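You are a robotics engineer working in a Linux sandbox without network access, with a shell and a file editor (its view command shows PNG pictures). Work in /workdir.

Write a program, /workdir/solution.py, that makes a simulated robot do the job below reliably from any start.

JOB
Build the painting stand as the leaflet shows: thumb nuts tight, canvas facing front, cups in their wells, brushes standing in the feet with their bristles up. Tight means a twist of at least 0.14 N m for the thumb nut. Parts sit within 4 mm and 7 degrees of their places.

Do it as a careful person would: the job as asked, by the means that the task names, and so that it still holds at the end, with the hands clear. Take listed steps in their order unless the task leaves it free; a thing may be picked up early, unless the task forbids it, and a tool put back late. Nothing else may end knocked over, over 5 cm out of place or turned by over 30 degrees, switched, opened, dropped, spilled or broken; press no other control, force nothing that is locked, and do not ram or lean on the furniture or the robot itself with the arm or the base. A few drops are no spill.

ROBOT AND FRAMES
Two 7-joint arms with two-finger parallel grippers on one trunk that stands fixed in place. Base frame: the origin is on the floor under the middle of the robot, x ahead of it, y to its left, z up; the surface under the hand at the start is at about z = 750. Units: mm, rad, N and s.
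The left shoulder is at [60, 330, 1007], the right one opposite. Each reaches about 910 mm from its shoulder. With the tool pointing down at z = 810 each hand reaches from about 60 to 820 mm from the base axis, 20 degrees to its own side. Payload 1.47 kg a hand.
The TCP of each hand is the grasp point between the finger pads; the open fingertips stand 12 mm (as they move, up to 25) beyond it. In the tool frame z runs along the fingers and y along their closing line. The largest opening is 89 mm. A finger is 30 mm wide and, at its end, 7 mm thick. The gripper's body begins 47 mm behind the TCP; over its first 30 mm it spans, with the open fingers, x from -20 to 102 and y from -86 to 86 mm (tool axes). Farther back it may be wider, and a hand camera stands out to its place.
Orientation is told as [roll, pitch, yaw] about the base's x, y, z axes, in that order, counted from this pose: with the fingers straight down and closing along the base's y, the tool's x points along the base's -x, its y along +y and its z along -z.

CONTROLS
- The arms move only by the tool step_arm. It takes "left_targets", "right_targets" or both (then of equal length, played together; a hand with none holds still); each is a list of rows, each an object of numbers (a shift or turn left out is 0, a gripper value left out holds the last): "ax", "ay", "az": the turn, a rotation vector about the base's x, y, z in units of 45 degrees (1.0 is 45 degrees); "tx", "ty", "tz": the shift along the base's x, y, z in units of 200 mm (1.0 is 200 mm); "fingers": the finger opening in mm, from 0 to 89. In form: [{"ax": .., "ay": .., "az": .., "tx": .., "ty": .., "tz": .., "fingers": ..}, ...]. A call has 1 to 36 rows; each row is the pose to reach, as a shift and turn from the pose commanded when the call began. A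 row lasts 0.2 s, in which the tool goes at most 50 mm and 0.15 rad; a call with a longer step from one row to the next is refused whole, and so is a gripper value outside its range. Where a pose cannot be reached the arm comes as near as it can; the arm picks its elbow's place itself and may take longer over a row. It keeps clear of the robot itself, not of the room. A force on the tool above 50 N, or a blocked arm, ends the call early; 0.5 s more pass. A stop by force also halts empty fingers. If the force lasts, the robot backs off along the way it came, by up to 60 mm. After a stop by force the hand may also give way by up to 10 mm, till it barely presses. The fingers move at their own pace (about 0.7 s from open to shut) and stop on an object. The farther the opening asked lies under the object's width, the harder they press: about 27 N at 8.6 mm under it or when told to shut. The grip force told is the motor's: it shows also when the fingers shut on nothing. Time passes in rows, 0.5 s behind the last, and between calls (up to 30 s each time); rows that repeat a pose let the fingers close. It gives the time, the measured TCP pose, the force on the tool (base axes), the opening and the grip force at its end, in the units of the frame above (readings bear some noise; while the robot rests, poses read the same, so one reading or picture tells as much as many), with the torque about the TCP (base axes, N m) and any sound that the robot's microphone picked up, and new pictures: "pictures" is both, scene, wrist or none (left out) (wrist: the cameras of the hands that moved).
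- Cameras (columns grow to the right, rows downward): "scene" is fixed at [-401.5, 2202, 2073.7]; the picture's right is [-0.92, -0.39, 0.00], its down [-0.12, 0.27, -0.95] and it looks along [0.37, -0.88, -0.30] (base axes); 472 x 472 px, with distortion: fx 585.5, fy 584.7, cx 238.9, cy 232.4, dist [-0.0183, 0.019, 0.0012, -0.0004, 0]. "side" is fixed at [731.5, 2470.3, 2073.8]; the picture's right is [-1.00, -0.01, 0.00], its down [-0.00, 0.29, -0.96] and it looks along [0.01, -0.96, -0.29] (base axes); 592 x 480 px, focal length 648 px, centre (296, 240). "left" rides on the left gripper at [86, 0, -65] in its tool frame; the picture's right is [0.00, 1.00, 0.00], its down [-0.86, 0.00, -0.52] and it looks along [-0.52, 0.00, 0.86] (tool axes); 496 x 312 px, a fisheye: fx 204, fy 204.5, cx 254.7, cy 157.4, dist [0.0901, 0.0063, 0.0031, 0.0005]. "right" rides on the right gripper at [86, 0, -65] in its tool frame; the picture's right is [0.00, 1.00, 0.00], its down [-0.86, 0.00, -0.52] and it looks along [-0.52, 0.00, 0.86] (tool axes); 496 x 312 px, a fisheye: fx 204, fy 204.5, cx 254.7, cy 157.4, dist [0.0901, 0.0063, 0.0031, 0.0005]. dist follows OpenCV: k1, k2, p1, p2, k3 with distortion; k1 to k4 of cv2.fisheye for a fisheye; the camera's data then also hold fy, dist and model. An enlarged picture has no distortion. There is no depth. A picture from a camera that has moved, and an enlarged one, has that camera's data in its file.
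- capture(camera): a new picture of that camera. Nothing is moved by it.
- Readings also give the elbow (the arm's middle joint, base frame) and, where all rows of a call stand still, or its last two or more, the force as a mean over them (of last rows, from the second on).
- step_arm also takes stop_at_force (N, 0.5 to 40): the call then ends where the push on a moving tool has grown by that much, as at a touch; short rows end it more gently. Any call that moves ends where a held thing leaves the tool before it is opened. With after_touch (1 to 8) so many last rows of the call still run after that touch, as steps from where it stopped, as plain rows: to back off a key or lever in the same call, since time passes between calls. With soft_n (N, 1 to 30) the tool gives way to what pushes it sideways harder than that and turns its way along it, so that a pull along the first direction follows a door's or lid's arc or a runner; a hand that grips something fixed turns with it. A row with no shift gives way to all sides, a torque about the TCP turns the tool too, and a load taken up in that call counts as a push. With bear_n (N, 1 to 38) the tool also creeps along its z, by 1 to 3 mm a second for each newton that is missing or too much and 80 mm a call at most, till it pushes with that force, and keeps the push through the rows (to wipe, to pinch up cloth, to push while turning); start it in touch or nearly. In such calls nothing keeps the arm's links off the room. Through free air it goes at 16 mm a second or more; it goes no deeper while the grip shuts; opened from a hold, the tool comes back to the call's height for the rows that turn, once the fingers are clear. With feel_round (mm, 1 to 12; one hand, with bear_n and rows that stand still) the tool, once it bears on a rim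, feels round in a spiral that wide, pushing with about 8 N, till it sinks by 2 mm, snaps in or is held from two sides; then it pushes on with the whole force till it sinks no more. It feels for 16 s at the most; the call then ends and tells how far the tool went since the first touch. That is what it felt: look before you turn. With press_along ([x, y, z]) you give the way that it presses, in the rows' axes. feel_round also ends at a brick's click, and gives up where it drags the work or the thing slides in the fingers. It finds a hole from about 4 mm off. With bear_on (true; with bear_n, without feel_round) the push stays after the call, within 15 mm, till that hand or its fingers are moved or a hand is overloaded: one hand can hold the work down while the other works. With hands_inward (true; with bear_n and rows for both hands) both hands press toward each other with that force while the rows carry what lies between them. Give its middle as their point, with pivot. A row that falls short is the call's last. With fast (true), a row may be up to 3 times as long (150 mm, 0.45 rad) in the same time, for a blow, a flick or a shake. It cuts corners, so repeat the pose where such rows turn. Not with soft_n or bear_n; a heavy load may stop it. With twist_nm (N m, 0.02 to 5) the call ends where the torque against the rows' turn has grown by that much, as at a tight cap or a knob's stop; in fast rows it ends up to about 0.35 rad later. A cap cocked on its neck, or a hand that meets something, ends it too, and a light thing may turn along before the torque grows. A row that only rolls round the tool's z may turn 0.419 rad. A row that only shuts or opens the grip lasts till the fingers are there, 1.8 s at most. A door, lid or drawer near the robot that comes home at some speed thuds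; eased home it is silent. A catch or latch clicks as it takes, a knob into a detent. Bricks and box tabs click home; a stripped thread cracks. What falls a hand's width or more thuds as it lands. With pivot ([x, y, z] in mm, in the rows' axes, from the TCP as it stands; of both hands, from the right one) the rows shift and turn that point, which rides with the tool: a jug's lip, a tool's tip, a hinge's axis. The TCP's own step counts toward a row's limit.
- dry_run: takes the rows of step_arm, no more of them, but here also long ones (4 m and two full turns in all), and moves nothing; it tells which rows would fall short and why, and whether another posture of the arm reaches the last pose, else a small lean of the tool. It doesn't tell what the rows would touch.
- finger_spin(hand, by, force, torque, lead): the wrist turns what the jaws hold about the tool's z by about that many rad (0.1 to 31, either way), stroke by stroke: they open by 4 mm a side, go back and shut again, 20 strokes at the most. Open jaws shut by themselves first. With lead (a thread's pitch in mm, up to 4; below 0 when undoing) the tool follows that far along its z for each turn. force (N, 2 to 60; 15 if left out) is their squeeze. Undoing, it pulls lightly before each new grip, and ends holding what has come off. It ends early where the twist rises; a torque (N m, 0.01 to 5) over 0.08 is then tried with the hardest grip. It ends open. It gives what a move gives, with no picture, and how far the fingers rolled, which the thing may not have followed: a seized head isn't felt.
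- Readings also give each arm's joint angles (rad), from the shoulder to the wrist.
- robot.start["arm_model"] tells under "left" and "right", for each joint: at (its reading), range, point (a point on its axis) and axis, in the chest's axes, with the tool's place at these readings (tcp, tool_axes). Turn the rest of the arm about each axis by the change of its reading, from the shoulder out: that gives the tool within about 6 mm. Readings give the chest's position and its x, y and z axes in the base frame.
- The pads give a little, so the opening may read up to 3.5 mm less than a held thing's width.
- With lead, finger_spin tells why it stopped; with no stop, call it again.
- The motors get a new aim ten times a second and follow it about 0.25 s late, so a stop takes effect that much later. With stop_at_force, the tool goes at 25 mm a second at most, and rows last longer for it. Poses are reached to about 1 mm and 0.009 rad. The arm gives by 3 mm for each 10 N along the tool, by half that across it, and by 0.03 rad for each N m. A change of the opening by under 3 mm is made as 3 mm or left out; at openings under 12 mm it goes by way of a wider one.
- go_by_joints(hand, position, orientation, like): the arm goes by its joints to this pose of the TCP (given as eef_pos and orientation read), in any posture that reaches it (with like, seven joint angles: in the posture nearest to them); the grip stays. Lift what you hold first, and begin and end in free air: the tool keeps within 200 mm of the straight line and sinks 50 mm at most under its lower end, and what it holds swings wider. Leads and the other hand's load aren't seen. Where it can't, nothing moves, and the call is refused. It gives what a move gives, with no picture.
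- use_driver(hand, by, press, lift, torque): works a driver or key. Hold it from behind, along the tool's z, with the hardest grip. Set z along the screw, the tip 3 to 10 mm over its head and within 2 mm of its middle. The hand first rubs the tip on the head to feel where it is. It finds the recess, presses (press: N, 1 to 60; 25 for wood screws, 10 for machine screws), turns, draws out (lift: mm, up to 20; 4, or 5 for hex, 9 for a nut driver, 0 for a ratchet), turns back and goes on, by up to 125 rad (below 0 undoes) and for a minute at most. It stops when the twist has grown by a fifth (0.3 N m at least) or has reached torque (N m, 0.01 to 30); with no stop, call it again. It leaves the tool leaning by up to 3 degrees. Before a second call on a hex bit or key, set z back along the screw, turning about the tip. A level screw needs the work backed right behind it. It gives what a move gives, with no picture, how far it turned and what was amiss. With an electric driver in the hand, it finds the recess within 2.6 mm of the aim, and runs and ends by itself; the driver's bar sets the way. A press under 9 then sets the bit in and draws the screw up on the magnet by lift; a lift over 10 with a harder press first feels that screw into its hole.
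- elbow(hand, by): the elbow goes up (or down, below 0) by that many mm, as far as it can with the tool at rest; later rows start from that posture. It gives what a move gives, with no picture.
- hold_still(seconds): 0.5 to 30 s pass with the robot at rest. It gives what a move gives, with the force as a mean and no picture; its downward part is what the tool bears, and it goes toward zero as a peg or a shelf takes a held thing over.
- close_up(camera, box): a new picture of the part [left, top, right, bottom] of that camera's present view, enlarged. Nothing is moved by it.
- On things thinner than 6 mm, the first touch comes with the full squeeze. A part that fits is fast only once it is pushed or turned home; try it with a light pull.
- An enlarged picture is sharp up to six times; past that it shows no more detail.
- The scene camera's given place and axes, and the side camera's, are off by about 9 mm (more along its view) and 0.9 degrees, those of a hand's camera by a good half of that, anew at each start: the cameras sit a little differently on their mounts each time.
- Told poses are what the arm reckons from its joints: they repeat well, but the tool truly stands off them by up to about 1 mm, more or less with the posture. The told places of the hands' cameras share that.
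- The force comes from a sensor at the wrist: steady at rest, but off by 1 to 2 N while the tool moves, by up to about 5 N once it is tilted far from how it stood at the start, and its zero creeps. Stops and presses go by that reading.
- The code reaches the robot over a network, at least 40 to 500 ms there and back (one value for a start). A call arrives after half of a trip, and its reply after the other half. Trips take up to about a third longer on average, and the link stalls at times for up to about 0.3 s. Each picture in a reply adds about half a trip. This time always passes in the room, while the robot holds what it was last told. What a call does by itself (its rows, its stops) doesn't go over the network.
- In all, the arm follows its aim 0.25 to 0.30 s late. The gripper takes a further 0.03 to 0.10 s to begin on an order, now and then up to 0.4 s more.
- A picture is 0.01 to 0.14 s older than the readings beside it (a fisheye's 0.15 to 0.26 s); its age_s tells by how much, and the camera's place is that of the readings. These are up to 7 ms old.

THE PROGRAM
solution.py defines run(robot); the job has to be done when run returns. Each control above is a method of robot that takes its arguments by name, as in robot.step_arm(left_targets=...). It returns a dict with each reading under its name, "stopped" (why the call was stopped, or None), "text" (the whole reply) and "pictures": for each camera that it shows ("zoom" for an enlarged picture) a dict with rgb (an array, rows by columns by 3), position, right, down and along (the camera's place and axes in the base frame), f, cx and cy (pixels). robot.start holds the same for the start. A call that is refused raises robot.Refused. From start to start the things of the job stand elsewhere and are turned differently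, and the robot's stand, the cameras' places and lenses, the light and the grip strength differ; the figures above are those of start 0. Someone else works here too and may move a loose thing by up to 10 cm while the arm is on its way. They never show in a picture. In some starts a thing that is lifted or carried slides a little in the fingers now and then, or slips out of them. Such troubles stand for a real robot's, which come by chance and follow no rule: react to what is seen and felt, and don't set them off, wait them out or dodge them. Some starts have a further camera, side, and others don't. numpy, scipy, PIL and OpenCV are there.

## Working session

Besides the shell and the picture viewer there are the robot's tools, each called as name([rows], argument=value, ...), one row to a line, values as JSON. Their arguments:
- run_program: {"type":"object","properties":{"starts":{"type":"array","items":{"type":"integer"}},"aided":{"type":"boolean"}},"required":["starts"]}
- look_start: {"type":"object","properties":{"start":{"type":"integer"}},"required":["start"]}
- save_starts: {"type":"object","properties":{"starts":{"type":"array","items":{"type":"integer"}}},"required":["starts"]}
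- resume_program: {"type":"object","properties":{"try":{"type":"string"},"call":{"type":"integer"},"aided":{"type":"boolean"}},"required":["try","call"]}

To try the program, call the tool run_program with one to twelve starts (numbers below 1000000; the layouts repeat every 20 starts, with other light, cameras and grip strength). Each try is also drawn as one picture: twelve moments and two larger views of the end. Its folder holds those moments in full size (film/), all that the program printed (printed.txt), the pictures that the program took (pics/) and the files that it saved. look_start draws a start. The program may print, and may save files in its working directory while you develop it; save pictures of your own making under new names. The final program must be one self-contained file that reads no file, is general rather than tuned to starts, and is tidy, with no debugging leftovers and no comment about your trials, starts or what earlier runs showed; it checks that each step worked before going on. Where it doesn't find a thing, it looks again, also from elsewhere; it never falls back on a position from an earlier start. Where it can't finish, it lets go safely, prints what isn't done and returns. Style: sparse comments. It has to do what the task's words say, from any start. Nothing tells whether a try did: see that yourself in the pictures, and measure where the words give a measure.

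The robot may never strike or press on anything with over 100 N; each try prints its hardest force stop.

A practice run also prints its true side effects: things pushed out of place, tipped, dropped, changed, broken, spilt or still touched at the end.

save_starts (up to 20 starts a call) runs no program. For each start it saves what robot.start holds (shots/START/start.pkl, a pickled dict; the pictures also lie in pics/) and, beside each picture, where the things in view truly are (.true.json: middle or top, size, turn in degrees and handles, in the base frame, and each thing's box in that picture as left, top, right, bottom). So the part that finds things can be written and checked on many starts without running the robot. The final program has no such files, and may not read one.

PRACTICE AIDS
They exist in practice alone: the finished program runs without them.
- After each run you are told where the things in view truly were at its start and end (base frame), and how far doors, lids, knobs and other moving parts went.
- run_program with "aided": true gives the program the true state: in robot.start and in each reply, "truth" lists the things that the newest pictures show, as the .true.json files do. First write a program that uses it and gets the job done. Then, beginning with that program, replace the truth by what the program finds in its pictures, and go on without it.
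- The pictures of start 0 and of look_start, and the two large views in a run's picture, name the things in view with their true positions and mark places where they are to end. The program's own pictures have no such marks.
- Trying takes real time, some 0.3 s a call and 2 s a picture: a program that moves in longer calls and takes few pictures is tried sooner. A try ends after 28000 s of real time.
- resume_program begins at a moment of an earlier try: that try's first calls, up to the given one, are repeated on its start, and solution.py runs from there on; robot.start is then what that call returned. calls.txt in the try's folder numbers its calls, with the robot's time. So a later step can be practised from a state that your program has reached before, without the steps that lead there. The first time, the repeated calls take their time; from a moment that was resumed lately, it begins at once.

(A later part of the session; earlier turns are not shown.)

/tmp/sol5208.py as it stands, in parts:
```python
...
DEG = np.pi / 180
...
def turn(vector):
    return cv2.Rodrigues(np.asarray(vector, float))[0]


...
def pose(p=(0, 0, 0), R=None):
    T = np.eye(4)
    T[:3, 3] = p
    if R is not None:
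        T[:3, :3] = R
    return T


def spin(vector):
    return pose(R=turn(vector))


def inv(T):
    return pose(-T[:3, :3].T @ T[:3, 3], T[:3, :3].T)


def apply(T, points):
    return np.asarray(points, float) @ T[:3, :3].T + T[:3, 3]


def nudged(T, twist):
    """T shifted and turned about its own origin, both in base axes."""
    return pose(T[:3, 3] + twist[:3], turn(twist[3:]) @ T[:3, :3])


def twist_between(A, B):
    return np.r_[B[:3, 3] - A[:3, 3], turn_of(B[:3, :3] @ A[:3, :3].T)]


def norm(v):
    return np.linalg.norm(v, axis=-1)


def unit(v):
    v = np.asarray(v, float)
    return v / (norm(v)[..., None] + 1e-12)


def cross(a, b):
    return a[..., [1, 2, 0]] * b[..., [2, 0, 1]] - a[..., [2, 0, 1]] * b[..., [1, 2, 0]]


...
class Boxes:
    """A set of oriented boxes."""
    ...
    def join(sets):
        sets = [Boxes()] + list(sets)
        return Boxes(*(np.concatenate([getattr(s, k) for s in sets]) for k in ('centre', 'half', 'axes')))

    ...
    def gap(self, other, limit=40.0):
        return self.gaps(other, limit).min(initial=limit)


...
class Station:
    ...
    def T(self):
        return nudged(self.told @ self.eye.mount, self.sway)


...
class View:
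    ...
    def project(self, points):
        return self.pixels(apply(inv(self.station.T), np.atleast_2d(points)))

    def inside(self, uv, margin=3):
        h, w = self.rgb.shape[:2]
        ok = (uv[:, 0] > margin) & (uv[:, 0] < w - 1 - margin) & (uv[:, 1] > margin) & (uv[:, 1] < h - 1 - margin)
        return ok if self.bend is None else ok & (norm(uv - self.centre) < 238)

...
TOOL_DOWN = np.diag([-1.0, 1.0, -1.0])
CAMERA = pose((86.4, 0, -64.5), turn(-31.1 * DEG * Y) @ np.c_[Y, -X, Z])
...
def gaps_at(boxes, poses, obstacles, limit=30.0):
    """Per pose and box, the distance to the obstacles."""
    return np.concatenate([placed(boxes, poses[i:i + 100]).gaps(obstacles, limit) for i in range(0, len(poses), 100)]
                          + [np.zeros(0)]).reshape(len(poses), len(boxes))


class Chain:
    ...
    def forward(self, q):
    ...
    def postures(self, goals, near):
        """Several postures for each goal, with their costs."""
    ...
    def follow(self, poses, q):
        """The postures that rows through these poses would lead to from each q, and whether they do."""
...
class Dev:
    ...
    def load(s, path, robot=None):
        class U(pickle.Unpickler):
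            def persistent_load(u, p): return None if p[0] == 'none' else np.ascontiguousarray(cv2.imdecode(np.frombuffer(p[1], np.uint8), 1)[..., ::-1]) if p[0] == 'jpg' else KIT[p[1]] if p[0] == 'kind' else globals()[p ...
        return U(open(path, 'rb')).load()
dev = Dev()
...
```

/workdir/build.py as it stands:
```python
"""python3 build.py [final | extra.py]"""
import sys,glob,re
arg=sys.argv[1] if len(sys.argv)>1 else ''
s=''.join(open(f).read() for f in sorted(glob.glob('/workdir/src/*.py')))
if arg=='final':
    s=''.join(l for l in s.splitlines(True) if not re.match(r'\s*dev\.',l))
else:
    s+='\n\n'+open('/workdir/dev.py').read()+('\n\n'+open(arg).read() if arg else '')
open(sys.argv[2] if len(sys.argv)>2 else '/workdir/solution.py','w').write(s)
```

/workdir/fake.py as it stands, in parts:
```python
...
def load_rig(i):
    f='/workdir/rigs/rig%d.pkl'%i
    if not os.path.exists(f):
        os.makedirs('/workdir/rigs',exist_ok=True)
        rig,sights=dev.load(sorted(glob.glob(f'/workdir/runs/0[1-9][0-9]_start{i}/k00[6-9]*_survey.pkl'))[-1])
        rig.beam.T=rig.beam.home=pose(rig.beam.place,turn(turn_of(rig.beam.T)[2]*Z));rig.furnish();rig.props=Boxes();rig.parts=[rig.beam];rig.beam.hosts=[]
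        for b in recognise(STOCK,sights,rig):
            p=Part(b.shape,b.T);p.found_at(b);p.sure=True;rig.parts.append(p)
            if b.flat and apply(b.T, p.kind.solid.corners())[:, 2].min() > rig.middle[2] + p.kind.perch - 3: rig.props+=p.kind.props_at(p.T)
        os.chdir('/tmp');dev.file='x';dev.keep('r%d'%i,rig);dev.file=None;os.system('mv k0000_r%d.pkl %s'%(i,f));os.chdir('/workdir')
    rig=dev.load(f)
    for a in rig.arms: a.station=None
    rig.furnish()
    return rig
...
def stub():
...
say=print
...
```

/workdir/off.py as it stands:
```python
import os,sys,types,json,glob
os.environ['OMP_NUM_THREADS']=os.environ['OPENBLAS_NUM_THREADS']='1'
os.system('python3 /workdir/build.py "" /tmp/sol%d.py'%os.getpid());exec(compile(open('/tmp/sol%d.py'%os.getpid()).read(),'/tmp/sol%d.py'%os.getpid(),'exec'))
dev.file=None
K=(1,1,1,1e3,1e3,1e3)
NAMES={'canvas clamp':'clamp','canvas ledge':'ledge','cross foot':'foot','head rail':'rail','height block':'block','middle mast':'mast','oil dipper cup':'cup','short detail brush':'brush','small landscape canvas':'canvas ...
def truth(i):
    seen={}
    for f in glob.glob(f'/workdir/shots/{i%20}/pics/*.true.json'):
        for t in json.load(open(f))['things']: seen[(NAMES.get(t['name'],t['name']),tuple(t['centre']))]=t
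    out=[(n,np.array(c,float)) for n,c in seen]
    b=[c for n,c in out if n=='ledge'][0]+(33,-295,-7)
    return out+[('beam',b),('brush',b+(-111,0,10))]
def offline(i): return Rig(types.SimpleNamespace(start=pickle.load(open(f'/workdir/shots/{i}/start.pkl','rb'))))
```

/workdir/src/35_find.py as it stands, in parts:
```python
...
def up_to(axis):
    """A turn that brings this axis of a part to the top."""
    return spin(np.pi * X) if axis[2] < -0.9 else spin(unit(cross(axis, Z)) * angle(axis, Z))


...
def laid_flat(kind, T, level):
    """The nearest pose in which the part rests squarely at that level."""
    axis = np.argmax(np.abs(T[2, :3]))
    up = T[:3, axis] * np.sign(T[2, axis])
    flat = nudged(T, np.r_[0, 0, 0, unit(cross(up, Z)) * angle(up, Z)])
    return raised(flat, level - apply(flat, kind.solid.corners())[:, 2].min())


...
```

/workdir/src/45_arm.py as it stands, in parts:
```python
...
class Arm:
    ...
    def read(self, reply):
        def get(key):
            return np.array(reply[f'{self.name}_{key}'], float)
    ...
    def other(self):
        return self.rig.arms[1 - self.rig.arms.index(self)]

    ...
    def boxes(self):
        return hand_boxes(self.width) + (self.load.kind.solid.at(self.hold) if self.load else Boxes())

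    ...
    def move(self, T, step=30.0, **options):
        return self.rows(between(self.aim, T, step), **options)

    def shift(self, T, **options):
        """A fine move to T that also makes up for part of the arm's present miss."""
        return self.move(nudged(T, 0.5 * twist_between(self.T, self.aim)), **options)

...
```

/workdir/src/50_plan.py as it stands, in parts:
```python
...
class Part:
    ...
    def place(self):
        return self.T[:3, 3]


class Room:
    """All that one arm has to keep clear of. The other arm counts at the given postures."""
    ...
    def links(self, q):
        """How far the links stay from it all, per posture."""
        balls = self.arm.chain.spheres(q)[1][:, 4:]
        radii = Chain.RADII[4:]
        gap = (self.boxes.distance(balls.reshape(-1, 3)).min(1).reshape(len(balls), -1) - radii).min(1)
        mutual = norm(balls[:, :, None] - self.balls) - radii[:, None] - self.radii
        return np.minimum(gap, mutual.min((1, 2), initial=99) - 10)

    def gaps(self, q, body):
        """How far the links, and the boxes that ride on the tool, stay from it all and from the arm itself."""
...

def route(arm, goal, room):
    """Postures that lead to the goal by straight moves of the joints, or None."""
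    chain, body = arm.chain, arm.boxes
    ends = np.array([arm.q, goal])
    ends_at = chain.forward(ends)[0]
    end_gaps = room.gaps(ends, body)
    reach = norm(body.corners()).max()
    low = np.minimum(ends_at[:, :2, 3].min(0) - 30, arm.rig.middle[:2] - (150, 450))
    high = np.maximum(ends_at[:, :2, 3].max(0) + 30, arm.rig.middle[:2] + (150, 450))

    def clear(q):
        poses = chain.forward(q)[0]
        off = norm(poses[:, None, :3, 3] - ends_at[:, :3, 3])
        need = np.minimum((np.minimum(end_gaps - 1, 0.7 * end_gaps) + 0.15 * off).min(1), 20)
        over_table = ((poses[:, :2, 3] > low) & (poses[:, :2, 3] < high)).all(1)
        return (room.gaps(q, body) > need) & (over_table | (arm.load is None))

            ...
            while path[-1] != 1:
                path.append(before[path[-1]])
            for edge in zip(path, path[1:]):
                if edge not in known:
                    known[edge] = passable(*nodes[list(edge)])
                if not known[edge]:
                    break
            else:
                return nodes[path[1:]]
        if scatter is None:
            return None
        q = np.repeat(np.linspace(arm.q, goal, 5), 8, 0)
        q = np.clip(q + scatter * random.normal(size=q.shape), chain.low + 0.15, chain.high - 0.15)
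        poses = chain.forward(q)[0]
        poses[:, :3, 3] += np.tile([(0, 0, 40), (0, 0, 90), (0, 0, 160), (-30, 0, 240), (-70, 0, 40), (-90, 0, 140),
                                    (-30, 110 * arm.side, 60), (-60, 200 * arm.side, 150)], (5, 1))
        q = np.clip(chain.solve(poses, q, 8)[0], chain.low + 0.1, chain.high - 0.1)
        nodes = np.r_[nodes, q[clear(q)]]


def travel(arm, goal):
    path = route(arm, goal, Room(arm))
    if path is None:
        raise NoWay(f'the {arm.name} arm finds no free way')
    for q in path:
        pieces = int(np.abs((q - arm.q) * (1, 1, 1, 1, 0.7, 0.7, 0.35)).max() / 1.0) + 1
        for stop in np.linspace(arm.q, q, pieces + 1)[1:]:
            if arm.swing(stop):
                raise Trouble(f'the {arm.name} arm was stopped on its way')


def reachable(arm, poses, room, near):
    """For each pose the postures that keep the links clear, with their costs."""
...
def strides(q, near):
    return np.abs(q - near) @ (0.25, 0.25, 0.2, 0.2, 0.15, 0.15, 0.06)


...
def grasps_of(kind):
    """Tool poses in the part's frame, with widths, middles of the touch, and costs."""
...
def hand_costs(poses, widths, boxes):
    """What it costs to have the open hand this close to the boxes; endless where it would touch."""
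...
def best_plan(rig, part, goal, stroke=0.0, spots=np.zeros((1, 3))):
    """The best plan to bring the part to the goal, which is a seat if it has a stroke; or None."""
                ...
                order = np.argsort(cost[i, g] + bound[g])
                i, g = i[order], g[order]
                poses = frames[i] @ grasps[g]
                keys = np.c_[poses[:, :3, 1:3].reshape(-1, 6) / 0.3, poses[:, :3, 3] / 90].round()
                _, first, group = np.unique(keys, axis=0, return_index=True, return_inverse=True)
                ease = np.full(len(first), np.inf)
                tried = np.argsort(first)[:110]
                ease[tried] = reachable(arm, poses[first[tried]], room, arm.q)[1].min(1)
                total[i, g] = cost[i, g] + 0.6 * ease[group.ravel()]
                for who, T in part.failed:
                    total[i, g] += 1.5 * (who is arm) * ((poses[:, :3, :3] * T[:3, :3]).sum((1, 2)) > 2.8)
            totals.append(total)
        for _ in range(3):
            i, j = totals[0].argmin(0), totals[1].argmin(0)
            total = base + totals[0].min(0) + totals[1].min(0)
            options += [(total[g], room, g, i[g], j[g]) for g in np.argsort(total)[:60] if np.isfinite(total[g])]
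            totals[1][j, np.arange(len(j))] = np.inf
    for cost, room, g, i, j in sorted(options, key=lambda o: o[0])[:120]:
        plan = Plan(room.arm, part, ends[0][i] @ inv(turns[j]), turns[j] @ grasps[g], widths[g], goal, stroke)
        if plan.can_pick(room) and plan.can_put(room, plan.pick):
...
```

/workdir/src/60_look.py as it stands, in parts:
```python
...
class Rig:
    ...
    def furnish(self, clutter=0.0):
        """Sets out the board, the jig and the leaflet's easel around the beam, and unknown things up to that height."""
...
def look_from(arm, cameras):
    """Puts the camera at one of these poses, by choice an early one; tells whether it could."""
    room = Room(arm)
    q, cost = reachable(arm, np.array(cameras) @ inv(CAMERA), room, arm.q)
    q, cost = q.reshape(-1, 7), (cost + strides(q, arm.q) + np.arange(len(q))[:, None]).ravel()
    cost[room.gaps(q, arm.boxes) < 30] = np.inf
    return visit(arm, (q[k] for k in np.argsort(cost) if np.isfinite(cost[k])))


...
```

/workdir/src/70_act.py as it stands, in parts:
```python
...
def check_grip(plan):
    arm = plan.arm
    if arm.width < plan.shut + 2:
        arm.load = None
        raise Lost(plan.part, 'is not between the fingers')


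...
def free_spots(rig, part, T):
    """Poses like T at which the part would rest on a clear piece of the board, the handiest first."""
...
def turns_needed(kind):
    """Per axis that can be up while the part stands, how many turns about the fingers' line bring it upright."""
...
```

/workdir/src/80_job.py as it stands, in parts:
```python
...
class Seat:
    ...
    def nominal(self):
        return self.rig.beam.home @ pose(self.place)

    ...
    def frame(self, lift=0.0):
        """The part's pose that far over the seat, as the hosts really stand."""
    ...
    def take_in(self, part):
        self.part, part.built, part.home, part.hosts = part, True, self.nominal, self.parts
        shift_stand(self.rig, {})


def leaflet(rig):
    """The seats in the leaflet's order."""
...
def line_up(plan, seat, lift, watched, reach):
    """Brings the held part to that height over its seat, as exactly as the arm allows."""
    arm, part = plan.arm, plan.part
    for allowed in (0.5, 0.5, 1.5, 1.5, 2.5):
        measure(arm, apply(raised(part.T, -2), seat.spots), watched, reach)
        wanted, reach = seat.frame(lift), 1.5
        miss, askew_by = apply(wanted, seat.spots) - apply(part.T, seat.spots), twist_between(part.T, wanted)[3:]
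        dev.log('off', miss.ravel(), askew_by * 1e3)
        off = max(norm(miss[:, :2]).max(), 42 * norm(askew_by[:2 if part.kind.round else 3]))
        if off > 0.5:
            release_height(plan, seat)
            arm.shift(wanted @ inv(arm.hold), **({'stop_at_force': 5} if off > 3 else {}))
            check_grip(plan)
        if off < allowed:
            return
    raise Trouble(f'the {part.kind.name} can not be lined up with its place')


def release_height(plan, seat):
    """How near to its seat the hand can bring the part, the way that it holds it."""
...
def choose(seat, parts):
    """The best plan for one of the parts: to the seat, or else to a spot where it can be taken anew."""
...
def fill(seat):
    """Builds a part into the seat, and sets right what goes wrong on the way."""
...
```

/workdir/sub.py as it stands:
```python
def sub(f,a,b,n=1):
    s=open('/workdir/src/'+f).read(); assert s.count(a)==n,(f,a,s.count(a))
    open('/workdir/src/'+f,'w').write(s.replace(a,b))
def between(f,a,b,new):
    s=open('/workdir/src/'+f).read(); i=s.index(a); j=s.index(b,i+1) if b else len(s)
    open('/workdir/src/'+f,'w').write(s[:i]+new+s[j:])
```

```bash
cd /workdir; python3 - <<'E'
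from sub import *
sub('45_arm.py','''        """A fine move to T that also makes up for part of the arm's present miss."""
        return self.move(nudged(T, 0.5 * twist_between(self.T, self.aim)), **options)''','''        """A fine move to T that also makes up for much of the arm's present miss."""
        return self.move(nudged(T, np.repeat((0.5, 1), 3) * twist_between(self.T, self.aim)), **options)''')
between('80_job.py','''        off = max(norm(miss''','''        if off < allowed''','''        tilt = norm(askew_by[:2 if part.kind.round else 3]) / 0.012
        off = max(norm(miss[:, :2]).max(), 0.5 * tilt)
        if off > 0.5:
            release_height(plan, seat)
            if tilt < 1 and norm(np.ptp(miss[:, :2], axis=0)) < 0.6:
                wanted = pose(miss.mean(0)) @ part.T
            arm.shift(wanted @ inv(arm.hold), **({'stop_at_force': 5} if off > 3 else {}))
            check_grip(plan)
''')
E
cat > t_watch.py <<'E'
exec(open('fake.py').read().split("if __name__")[0])
rig=load_rig(int(sys.argv[1]));stub()
v0=vantages
def vantages(arm,spot,eyes,costs,room,sights=None):
    if G.get('on') and not arm.load and arm.other.load:
        L=list(itertools.islice(v0(arm,spot,eyes,costs,room,sights),40))
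        say(seat.title,'eyes',len(eyes),'vantages',len(L),'holder',(arm.other.T[:3,3]-rig.middle).round(),'elbow',(arm.chain.forward(arm.other.q)[1][0,3]*0+arm.other.chain.forward(arm.other.q)[1][0,3]).round(),[ (apply(arm.chain.forward(q)[0][0],CAMERA[:3,3])-spot).round().tolist() for q in L[:3]],[route(arm,q,Room(arm)) is not None for q in L[:3]])
    return v0(arm,spot,eyes,costs,room,sights)
G=globals()
for seat in leaflet(rig):
    G['on']=seat.kind.name in('post','brush','canvas');fill(seat)
E
python3 t_watch.py 3
```

```text
left post eyes 76 vantages 2 holder [ -0.  47. 110.] elbow [ 197.  116. 1162.] [[-157.0, -157.0, 60.0], [-143.0, 59.0, 42.0]] [False, False]
right post eyes 69 vantages 40 holder [-19. -66. 110.] elbow [ 138.  241. 1280.] [[-0.0, -222.0, 60.0], [-85.0, -205.0, 60.0], [76.0, -184.0, 115.0]] [True, True, True]
canvas eyes 90 vantages 40 holder [-17.  17. 170.] elbow [ 188. -189. 1236.] [[-174.0, 0.0, 47.0], [-223.0, -92.0, 65.0], [-160.0, -66.0, 47.0]] [True, True, True]
left brush eyes 66 vantages 0 holder [-74.  82. 105.] elbow [ 147.  196. 1258.] [] []
right brush eyes 68 vantages 0 holder [-77. -87. 101.] elbow [ 138. -215. 1270.] [] []
```

```bash
cd /workdir; python3 - <<'E'
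from sub import *
sub('50_plan.py','''                total[i, g] = cost[i, g] + 0.6 * ease[group.ravel()]
''','''                total[i, g] = cost[i, g] + 0.6 * ease[group.ravel()]
                if stroke and frames is ends[1]:
                    total[i, g] += 2 * np.maximum(arm.side * poses[:, 1, 2] + 0.3, 0)
''')
E
(python3 fake.py 0 1 2 3 4 5 6 7 8 > /tmp/a.txt 2>&1 & python3 fake.py 9 10 11 12 13 14 18 19 > /tmp/b.txt 2>&1; wait); cat /tmp/a.txt /tmp/b.txt
```

```text
Still running in the background as job /tmp/bash_jobs.1000/85abd9659846 (pid 5422).
```

```bash
cd /workdir; cat > t_way.py <<'E'
exec(open('off.py').read())
rig,seats=dev.load(glob.glob('runs/016_start11/k*left_brush.pkl')[0]);rig.furnish()
arm=rig.arms[0];room=Room(arm)
print(arm.q,arm.T[:3,3]-rig.middle,arm.T[:3,2],arm.T[:3,0],arm.width,arm.other.T[:3,3]-rig.middle)
print(room.gaps(arm.q[None],arm.boxes),room.links(arm.q[None]),gaps_at(arm.boxes,arm.T[None],room.boxes).round())
for name,d in (('back',-arm.T[:3,2]),('up',Z),('x',-X),('y',-Y)):
    q,ok=arm.chain.follow([pose(s*d)@arm.T for s in range(10,130,10)],arm.q[None])
    print(name,ok,room.gaps(q[0],arm.boxes).round())
spot = np.array([300, 400 * arm.side, arm.rig.middle[2] + 330])
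poses = np.array([pose(spot, turn(t * DEG * Z) @ TOOL_DOWN) for t in (0, 60, -60, 120, -120)])
q, cost = reachable(arm, poses, Room(arm), arm.q)
g=q.reshape(-1, 7)[(cost + 2 * strides(q, arm.q)).argmin()];print(g,room.gaps(np.linspace(arm.q,g,20),arm.boxes).round())
E
python3 t_way.py
```

```text
[ 1.16  0.26  0.01  2.28 -0.78  1.46  2.67] [-94.62  47.    95.69] [ 0.43  0.75 -0.49] [0.25 0.42 0.87] 88.9 [-125.22 -470.4   329.69]
[9.53] [46.06] [[30. 15. 30. 14. 30. 20. 30. 10. 30. 30. 30. 30. 30.]]
back [ True] [14. 19. 23. 24. 23. 20. 17. 13. 10.  7.  4.  0.]
up [ True] [10. 10.  5. -2. -2. -0.  2.  5.  7. 10. 13. 19.]
x [ True] [ 20.  30.  26.  21.  16.  11.   6.  -1.  -7. -14. -23. -32.]
y [ True] [10. 10. 10. 10. 10. 13. 14. 14. 14. 14. 14. 12.]
[ 0.16 -0.81 -0.26  2.32 -0.19  1.62  2.06] [ 10.  -7. -21. -24. -16. -22.  -8.   0.  18.  30.  30.  30.  30.  30.  30.  30.  30.  30.  30.  30.]
```

```bash
cd /workdir; python3 - <<'E'
from sub import *
sub('50_plan.py','''def route(arm, goal, room):
    """Postures that lead to the goal by straight moves of the joints, or None."""''','''def route(arm, goal, room, margin):
    """Postures that lead to the goal by straight moves of the joints, or None. Away from its ends it keeps the margin."""''')
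sub('50_plan.py',"+ 0.15 * off).min(1), 20)","+ 0.15 * off).min(1), margin)")
between('50_plan.py','''        q = np.repeat(np.linspace(arm.q, goal, 5), 8, 0)''','''        q = np.clip(chain.solve''','''        q = np.r_[np.repeat(np.linspace(arm.q, goal, 5), 8, 0), np.repeat(ends, 12, 0)]
        q += scatter * random.normal(size=q.shape) * np.repeat((1, 0.3), (40, 24))[:, None]
        poses = chain.forward(q)[0]
        poses[:40, :3, 3] += np.tile([(0, 0, 40), (0, 0, 90), (0, 0, 160), (-30, 0, 240), (-70, 0, 40), (-90, 0, 140),
                                      (-30, 110 * arm.side, 60), (-60, 200 * arm.side, 150)], (5, 1))
        poses[40:, :3, 3] += random.normal(size=(24, 3)) * 35 + 30 * (Z - poses[40:, :3, 2])
''')
sub('50_plan.py','''    path = route(arm, goal, Room(arm))
    if path is None:
''','''    room = Room(arm)
    path = route(arm, goal, room, 20) or route(arm, goal, room, 8)
    if path is None:
''')
sub('50_plan.py',"return nodes[path[1:]]","return list(nodes[path[1:]])")
E
cat >> t_way.py <<'E'
import time
for m in (20,8):
    t=time.time();print(m,route(arm,g,room,m),time.time()-t)
E
python3 t_way.py | tail -3
```

```text
[ 0.16 -0.81 -0.26  2.32 -0.19  1.62  2.06] [ 10.  -7. -21. -24. -16. -22.  -8.   0.  18.  30.  30.  30.  30.  30.  30.  30.  30.  30.  30.  30.]
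20 [array([ 1.22,  0.33,  0.06,  2.12, -0.7 ,  1.58,  2.67]), array([ 1.14, -0.83,  0.02,  2.83, -0.81,  1.83,  2.27]), array([ 0.16, -0.81, -0.26,  2.32, -0.19,  1.62,  2.06])] 0.42127203941345215
8 [array([ 1.17,  0.04,  0.03,  2.4 , -0.75,  1.55,  2.61]), array([ 0.99, -0.21,  0.02,  2.37, -0.53,  1.66,  2.55]), array([ 0.16, -0.81, -0.26,  2.32, -0.19,  1.62,  2.06])] 0.23868942260742188
```

```bash
cat /tmp/a.txt /tmp/b.txt
```

```text
Traceback (most recent call last):
  File "/tmp/sol5426.py", line 1087, in ask
    return getattr(robot, control)(**arguments)
           ~~~~~~~^^^^^^^^^^^^^^^^
AttributeError: 'NoneType' object has no attribute 'close_up'

During handling of the above exception, another exception occurred:

Traceback (most recent call last):
  File "/workdir/fake.py", line 57, in <module>
    t=time.process_time();notes.clear();fill(seat);t=time.process_time()-t
                                        ~~~~^^^^^^
  File "/tmp/sol5426.py", line 2411, in fill
    try: _fill(seat)
         ~~~~~^^^^^^
  File "/tmp/sol5426.py", line 2285, in fill
    parts = loose_parts(seat)
  File "/tmp/sol5426.py", line 2250, in loose_parts
    if not parts and search(rig, [kind], whole_table(rig)):
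                     ~~~~~~^^^^^^^^^^^^^^^^^^^^^^^^^^^^^^^
  File "/tmp/sol5426.py", line 1699, in search
    sights.append(overlook(arm, spot))
                  ~~~~~~~~^^^^^^^^^^^
  File "/tmp/sol5426.py", line 1681, in overlook
    return [arm.zoom(np.array([arm.lens['cx'] + column, row]), 60) for column in (-112, 0, 112) for row in (60, 172)]
            ~~~~~~~~^^^^^^^^^^^^^^^^^^^^^^^^^^^^^^^^^^^^^^^^^^^^^^
  File "/tmp/sol5426.py", line 1155, in zoom
    return self.view(self.ask('close_up', camera=self.name, box=box)['pictures']['zoom'])
                     ~~~~~~~~^^^^^^^^^^^^^^^^^^^^^^^^^^^^^^^^^^^^^^^
  File "/tmp/sol5426.py", line 1088, in ask
    except robot.Refused as refusal:
           ^^^^^^^^^^^^^
AttributeError: 'NoneType' object has no attribute 'Refused'
9 148s right brush <the brush can not be gripped where it lies> <the brush can not be gripped where it lies> <the brush can not be gripped where it lies> <the right brush could not be built in: the brush can not be gripped where it lies> (101s)
10 54s right nut L-DET2 R3 <the left arm finds no free way> R3
11 62s canvas R3 unwatched
12 57s right cup R3 <the left arm finds no free way> R3
13 66s right foot R-DET4 R5; left nut L3 <the right arm finds no free way> L3
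14 72s right foot L-DET4 R5; right cup R3 <the left arm finds no free way> R3
18 90s rail <the rail can not be gripped where it lies> <the rail can not be gripped where it lies> <the rail can not be gripped where it lies> <the rail could not be built in: the rail can not be gripped where it lies> (32s)
19 61s left cup R5 unwatched
```

```bash
cd /workdir; sed -i "s#k00\[6-9\]\*_survey.pkl'))\[-1\]#k00[6-9]*_survey.pkl'))[0]#" fake.py; rm rigs/rig{0,3,7}.pkl; cat > t_p.py <<'E'
exec(open('fake.py').read().split("if __name__")[0])
for i,name in ((9,'brush'),(18,'rail')):
    rig=load_rig(i);print(i,rig.middle)
    for p in rig.parts:
        if p.kind.name==name:
            print(p.place-rig.middle,p.T[:3,:3].round(2).tolist())
            for o in rig.parts:
                g=p.boxes.gap(o.boxes,60)
                if g<60 and o is not p: print('   near',o.kind.name,(o.place-rig.middle).round(),round(g))
E
python3 t_p.py; python3 - <<'E'
exec(open('/workdir/off.py').read())
rig,sights=dev.load(glob.glob('runs/013_start18/k*survey.pkl')[0])
c=[c for n,c in truth(18) if n=='rail'][0];print(c)
vs=[v for v in sum(sights,[]) if v.inside(v.project(c),30).all()]
Image.fromarray(np.hstack([v.rgb[::-1,::-1] for v in vs[:3]])).save('v/a.png')
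E
```

```text
9 [625.35 120.41 761.85]
[-111.68    0.02   10.6 ] [[0.0, -1.0, -0.0], [0.0, 0.0, -1.0], [1.0, 0.0, 0.0]]
[112.73   0.09  10.6 ] [[0.0, -1.0, 0.0], [0.0, -0.0, -1.0], [1.0, 0.0, 0.0]]
18 [425.53  18.86 760.84]
[-142.9   203.29    0.5 ] [[0.69, -0.0, -0.72], [0.0, 1.0, 0.0], [0.72, -0.0, 0.69]]
   near brush [-112.   -0.   11.] 54
[282. 223. 763.]
```

View /workdir/v/a.png

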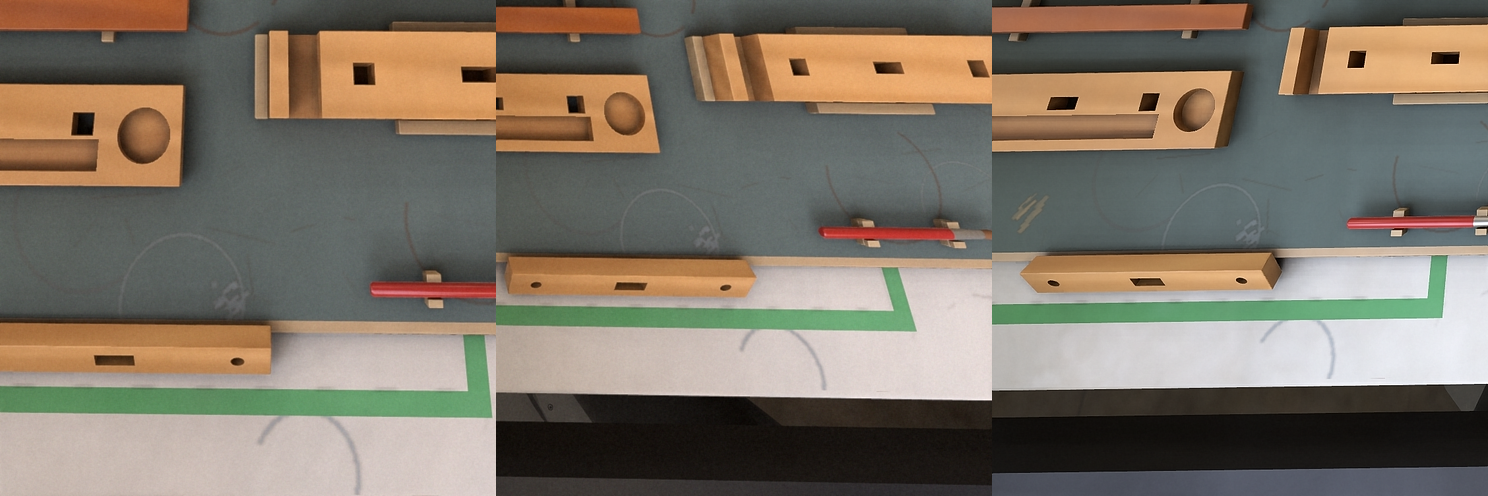

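```bash
cd /workdir; cat > t_drop.py <<'E'
"""t_drop.py layout n kinds...: plans for parts lying at random"""
exec(open('fake.py').read().split("if __name__")[0])
i,n=int(sys.argv[1]),int(sys.argv[2]);rig=load_rig(i);stub();rnd=np.random.default_rng(i)
RESTS={'foot':[Z,Y,-Y,-Z],'post':[X],'block':[Z,X],'ledge':[Z,-Z],'canvas':[X,-X],'clamp':[Z,-Z],'rail':[Z,X],'mast':[X],'washer':[Z],'nut':[Z,-Z,X],'cup':[Z,X,-Z],'brush':[X]}
for seat in leaflet(rig):
    part=[p for p in rig.parts if p.kind is seat.kind and not p.built][0]
    if seat.kind.name in sys.argv[3:] and not seat.title.startswith('left'):
        for rest in RESTS[seat.kind.name]:
            out=[];t=time.process_time()
            for k in range(n):
                others=Boxes.join([rig.props,rig.fixed]+[p.boxes for p in rig.parts if p is not part])
                while True:
                    xy=rig.middle+(rnd.uniform(-130,130),rnd.uniform(-330,330),0)
                    part.T=laid_flat(part.kind,pose(xy,turn(rnd.uniform(0,6.3)*Z))@up_to(rest),rig.middle[2])
                    if part.boxes.gap(others)>0.3: break
                part.flat=True
                try: p=choose(seat,[part]);r='d' if isinstance(p,Plan) and p.stroke else 'D' if isinstance(p,Plan) else 'S'
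                except Trouble: r='X%s'%(part.place-rig.middle)[:2].round().astype(int).tolist()
                out.append(r)
            say(i,seat.kind.name,rest.astype(int).tolist(),''.join(out),'%.0fs'%((time.process_time()-t)/n),flush=True)
    part.T=seat.frame();seat.take_in(part)
E
(timeout 550 python3 t_drop.py 3 5 brush washer mast rail nut > /tmp/a.txt 2>&1 & timeout 550 python3 t_drop.py 11 4 foot block ledge canvas clamp cup > /tmp/b.txt 2>&1; wait); cat /tmp/a.txt /tmp/b.txt
```

```text
3 rail [0, 0, 1] ddddd 1s
3 rail [1, 0, 0] X[-92, 131]X[-83, 163]X[-74, 237]X[7, -195]X[-5, -268] 21s
3 mast [1, 0, 0] ddddd 1s
3 washer [0, 0, 1] ddddX[-33, -154] 3s
3 nut [0, 0, 1] ddddd 0s
3 nut [0, 0, -1] X[-21, -155]X[53, -77]X[20, 265]X[-117, -79]X[-33, 200] 1s
3 nut [1, 0, 0] X[18, -273]X[-120, -206]DX[55, 59]X[-59, 136] 4s
3 brush [1, 0, 0] ddddD 1s
11 foot [0, 0, 1] dddd 1s
11 foot [0, 1, 0] DDDD 12s
11 foot [0, -1, 0] DDDD 14s
11 foot [0, 0, -1] DDDD 1s
11 block [0, 0, 1] dddd 2s
11 block [1, 0, 0] dddd 1s
11 ledge [0, 0, 1] dddd 1s
11 ledge [0, 0, -1] X[-92, 201]X[-57, 262]X[-35, -276]X[-107, 171] 1s
11 canvas [1, 0, 0] X[-64, 322]X[-46, 261]X[-64, 304]X[-56, 210] 17s
11 canvas [-1, 0, 0] X[-72, 305]X[-57, 310]X[-32, -226]X[-57, 301] 16s
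11 clamp [0, 0, 1] dddd 1s
11 clamp [0, 0, -1] X[36, -241]X[-27, 243]X[-43, -231]X[-65, 284] 0s
11 cup [0, 0, 1] dddd 1s
11 cup [1, 0, 0] DDdD 15s
11 cup [0, 0, -1] DDDD 2s
```

```bash
cd /workdir; cat > t_p.py <<'E'
exec(open('fake.py').read().split("if __name__")[0])
rig=load_rig(9);stub()
seats=leaflet(rig)
far=max((p for p in rig.parts if p.kind.name=='brush'),key=lambda p:p.place[0])
def t(tag):
    for s in seats[-2:]:
        g=pose(s.nominal[:3,3]);p=best_plan(rig,far,g,21,s.spots)
        say(tag,s.title,p and (p.arm.name,p.cost,(p.start@p.grasp)[:3,2]))
    for g in itertools.islice(free_spots(rig,far,far.T),3):
        p=best_plan(rig,far,g);say('  aside',g[:3,3]-rig.middle,p and (p.arm.name,p.cost,(p.start@p.grasp)[:3,2],(p.start@p.grasp)[:3,0]))
t('empty')
for seat in seats[:-2]:
    part=[p for p in rig.parts if p.kind is seat.kind and not p.built][0]
    part.T=seat.frame();seat.take_in(part)
t('built')
for a in rig.arms:
  for tilt in (0,20,40,55):
    poses=np.array([pose(far.place+(0,y,16),turn(s*tilt*DEG*X)@turn(yaw*DEG*Z)@TOOL_DOWN) for y in(-15,15) for s in (1,-1) for yaw in(90,-90)])
    q,c=a.chain.postures(poses,a.q);k=c.argmin(1)
    say(a.name,tilt,c.min(1).round(1),Room(a,[far],[]).links(q[np.arange(8),k]).round())
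E
python3 t_p.py
```

```text
empty left brush ('left', np.float64(5.111162007017095), array([ 0.25,  0.26, -0.93]))
empty right brush ('left', np.float64(5.086478888942848), array([ 0.25,  0.26, -0.93]))
  aside [-60.  -60.    3.6] ('left', np.float64(3.9409737961599887), array([ 0.26,  0.  , -0.97]), array([ 0., -1.,  0.]))
  aside [-60.    0.    3.6] ('left', np.float64(3.9375075553369525), array([ 0.26,  0.  , -0.97]), array([ 0., -1.,  0.]))
  aside [-60.   60.    3.6] ('left', np.float64(3.93780413841388), array([ 0.26,  0.  , -0.97]), array([ 0., -1.,  0.]))
built left brush None
built right brush None
  aside [ -20.  -260.     3.6] None
  aside [ -20.  -320.     3.6] None
  aside [  40.  -240.     3.6] None
left 0 [1.6 1.6 1.6 1.6 0.9 0.9 0.9 0.9] [-23. -23. -23. -23. -19. -19. -19. -19.]
left 20 [inf inf 0.5 0.5 inf inf 0.4 0.4] [-43. -38. -36. -36. -38. -26. -27. -28.]
left 40 [inf inf 0.3 0.3 inf inf 0.3 0.3] [-23. -28. -16. -16. -41. -47.   9.   9.]
left 55 [inf inf 0.4 0.4 inf inf 0.4 0.4] [  5.   7.  22.  22.  -7. -13.  49.  49.]
right 0 [inf inf inf inf inf inf inf inf] [-21. -25. -21. -25. -29. -27. -29. -27.]
right 20 [inf inf inf inf inf inf inf inf] [ 11.   6. -36. -36.  -7. -12. -42. -41.]
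right 40 [inf inf inf inf inf inf inf inf] [ 52.  34. -42. -42.  30.  18. -34. -42.]
right 55 [inf inf inf inf inf inf inf inf] [ 62.  61. -23. -19.  38.  39. -18.  -8.]
```

```bash
cd /workdir; cat > t_p.py <<'E'
exec(open('fake.py').read().split("if __name__")[0])
rig=load_rig(3);stub()
seats=leaflet(rig)
for seat in seats[:-5]:
    part=[p for p in rig.parts if p.kind is seat.kind and not p.built][0]
    part.T=seat.frame();seat.take_in(part)
seat=seats[-5];part=[p for p in rig.parts if p.kind is seat.kind and not p.built][0]
g,w,m,c=grasps_of(part.kind);say(len(g),turns_needed(part.kind))
for yaw in range(0,360,45):
    part.T=lying=laid_flat(part.kind,pose(rig.middle+(18,-273,0),turn(yaw*DEG*Z))@up_to(X),rig.middle[2])
    T=spin(unit(cross(lying[:3,2],Z))*np.pi/2)@lying
    stop=next(free_spots(rig,part,T))
    p=best_plan(rig,part,stop)
    fr=part.T@np.array(part.kind.turns);P=(fr[:,None]@g).reshape(-1,4,4)
    hc=hand_costs(P,np.full(len(P),26.),Room(rig.arms[0],[part],[]).things)
    ang=np.round(np.degrees(np.arccos(-np.tile(g[:,2,2],12))))
    fr=stop@np.array(part.kind.turns);P2=(fr[:,None]@g).reshape(-1,4,4)
    hc2=hand_costs(P2,np.full(len(P),26.),Room(rig.arms[0],[part],[]).things)
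    say(yaw,lying[:3,2].round(1),p and (p.arm.name,round(p.cost,1)),sorted(set(ang[np.isfinite(hc)]))[:3],sorted(set(ang[np.isfinite(hc2)]))[-3:])
E
python3 t_p.py
```

```text
576 [(0, array([0., 0., 1.])), (1, array([1., 0., 0.])), (1, array([0., 1., 0.])), (1, array([-1., -0., -0.])), (1, array([-0., -1., -0.])), (2, array([-0., -0., -1.]))]
0 [-1.  0. -0.] ('left', np.float64(7.0)) [np.float64(38.0), np.float64(45.0), np.float64(52.0)] [np.float64(23.0), np.float64(30.0), np.float64(38.0)]
45 [-0.7 -0.7 -0. ] ('right', np.float64(7.3)) [np.float64(38.0), np.float64(45.0), np.float64(52.0)] [np.float64(23.0), np.float64(30.0), np.float64(38.0)]
90 [-0. -1. -0.] ('right', np.float64(8.0)) [np.float64(38.0), np.float64(45.0), np.float64(52.0)] [np.float64(23.0), np.float64(30.0), np.float64(38.0)]
135 [ 0.7 -0.7 -0. ] ('right', np.float64(8.1)) [np.float64(38.0), np.float64(45.0), np.float64(52.0)] [np.float64(23.0), np.float64(30.0), np.float64(38.0)]
180 [ 1. -0. -0.] None [np.float64(38.0), np.float64(45.0), np.float64(52.0)] [np.float64(23.0), np.float64(30.0), np.float64(38.0)]
225 [ 0.7  0.7 -0. ] None [np.float64(38.0), np.float64(45.0), np.float64(52.0)] [np.float64(23.0), np.float64(30.0), np.float64(38.0)]
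270 [ 0.  1. -0.] None [np.float64(45.0), np.float64(52.0), np.float64(60.0)] [np.float64(23.0), np.float64(30.0), np.float64(38.0)]
315 [-0.7  0.7 -0. ] ('right', np.float64(7.1)) [np.float64(38.0), np.float64(45.0), np.float64(52.0)] [np.float64(23.0), np.float64(30.0), np.float64(38.0)]
```

```bash
cd /workdir; ls; wc -l src/*.py
```

```text
build.py
dev.py
dims.py
e0.py
e1.py
e2.py
e3.py
e4.py
e5.py
explib.py
fake.py
mont.py
off.py
pics
rect.py
rigs
runs
shots
sm.py
solution.py
src
src_015
src_016
start0
sub.py
t_all.sh
t_beam.py
t_cup.py
t_drop.py
t_fat.py
t_grp.py
t_nut.py
t_p.py
t_plan.py
t_rec.py
t_rim.py
t_see.py
t_watch.py
t_way.py
tl.py
tx.py
v
vv.py
   154 src/00_head.py
   113 src/10_shape.py
   130 src/15_kinds.py
    25 src/20_paint.py
   214 src/30_fit.py
   267 src/35_find.py
   141 src/40_kin.py
   123 src/45_arm.py
   364 src/50_plan.py
   225 src/60_look.py
   278 src/70_act.py
   313 src/80_job.py
  2347 total
```

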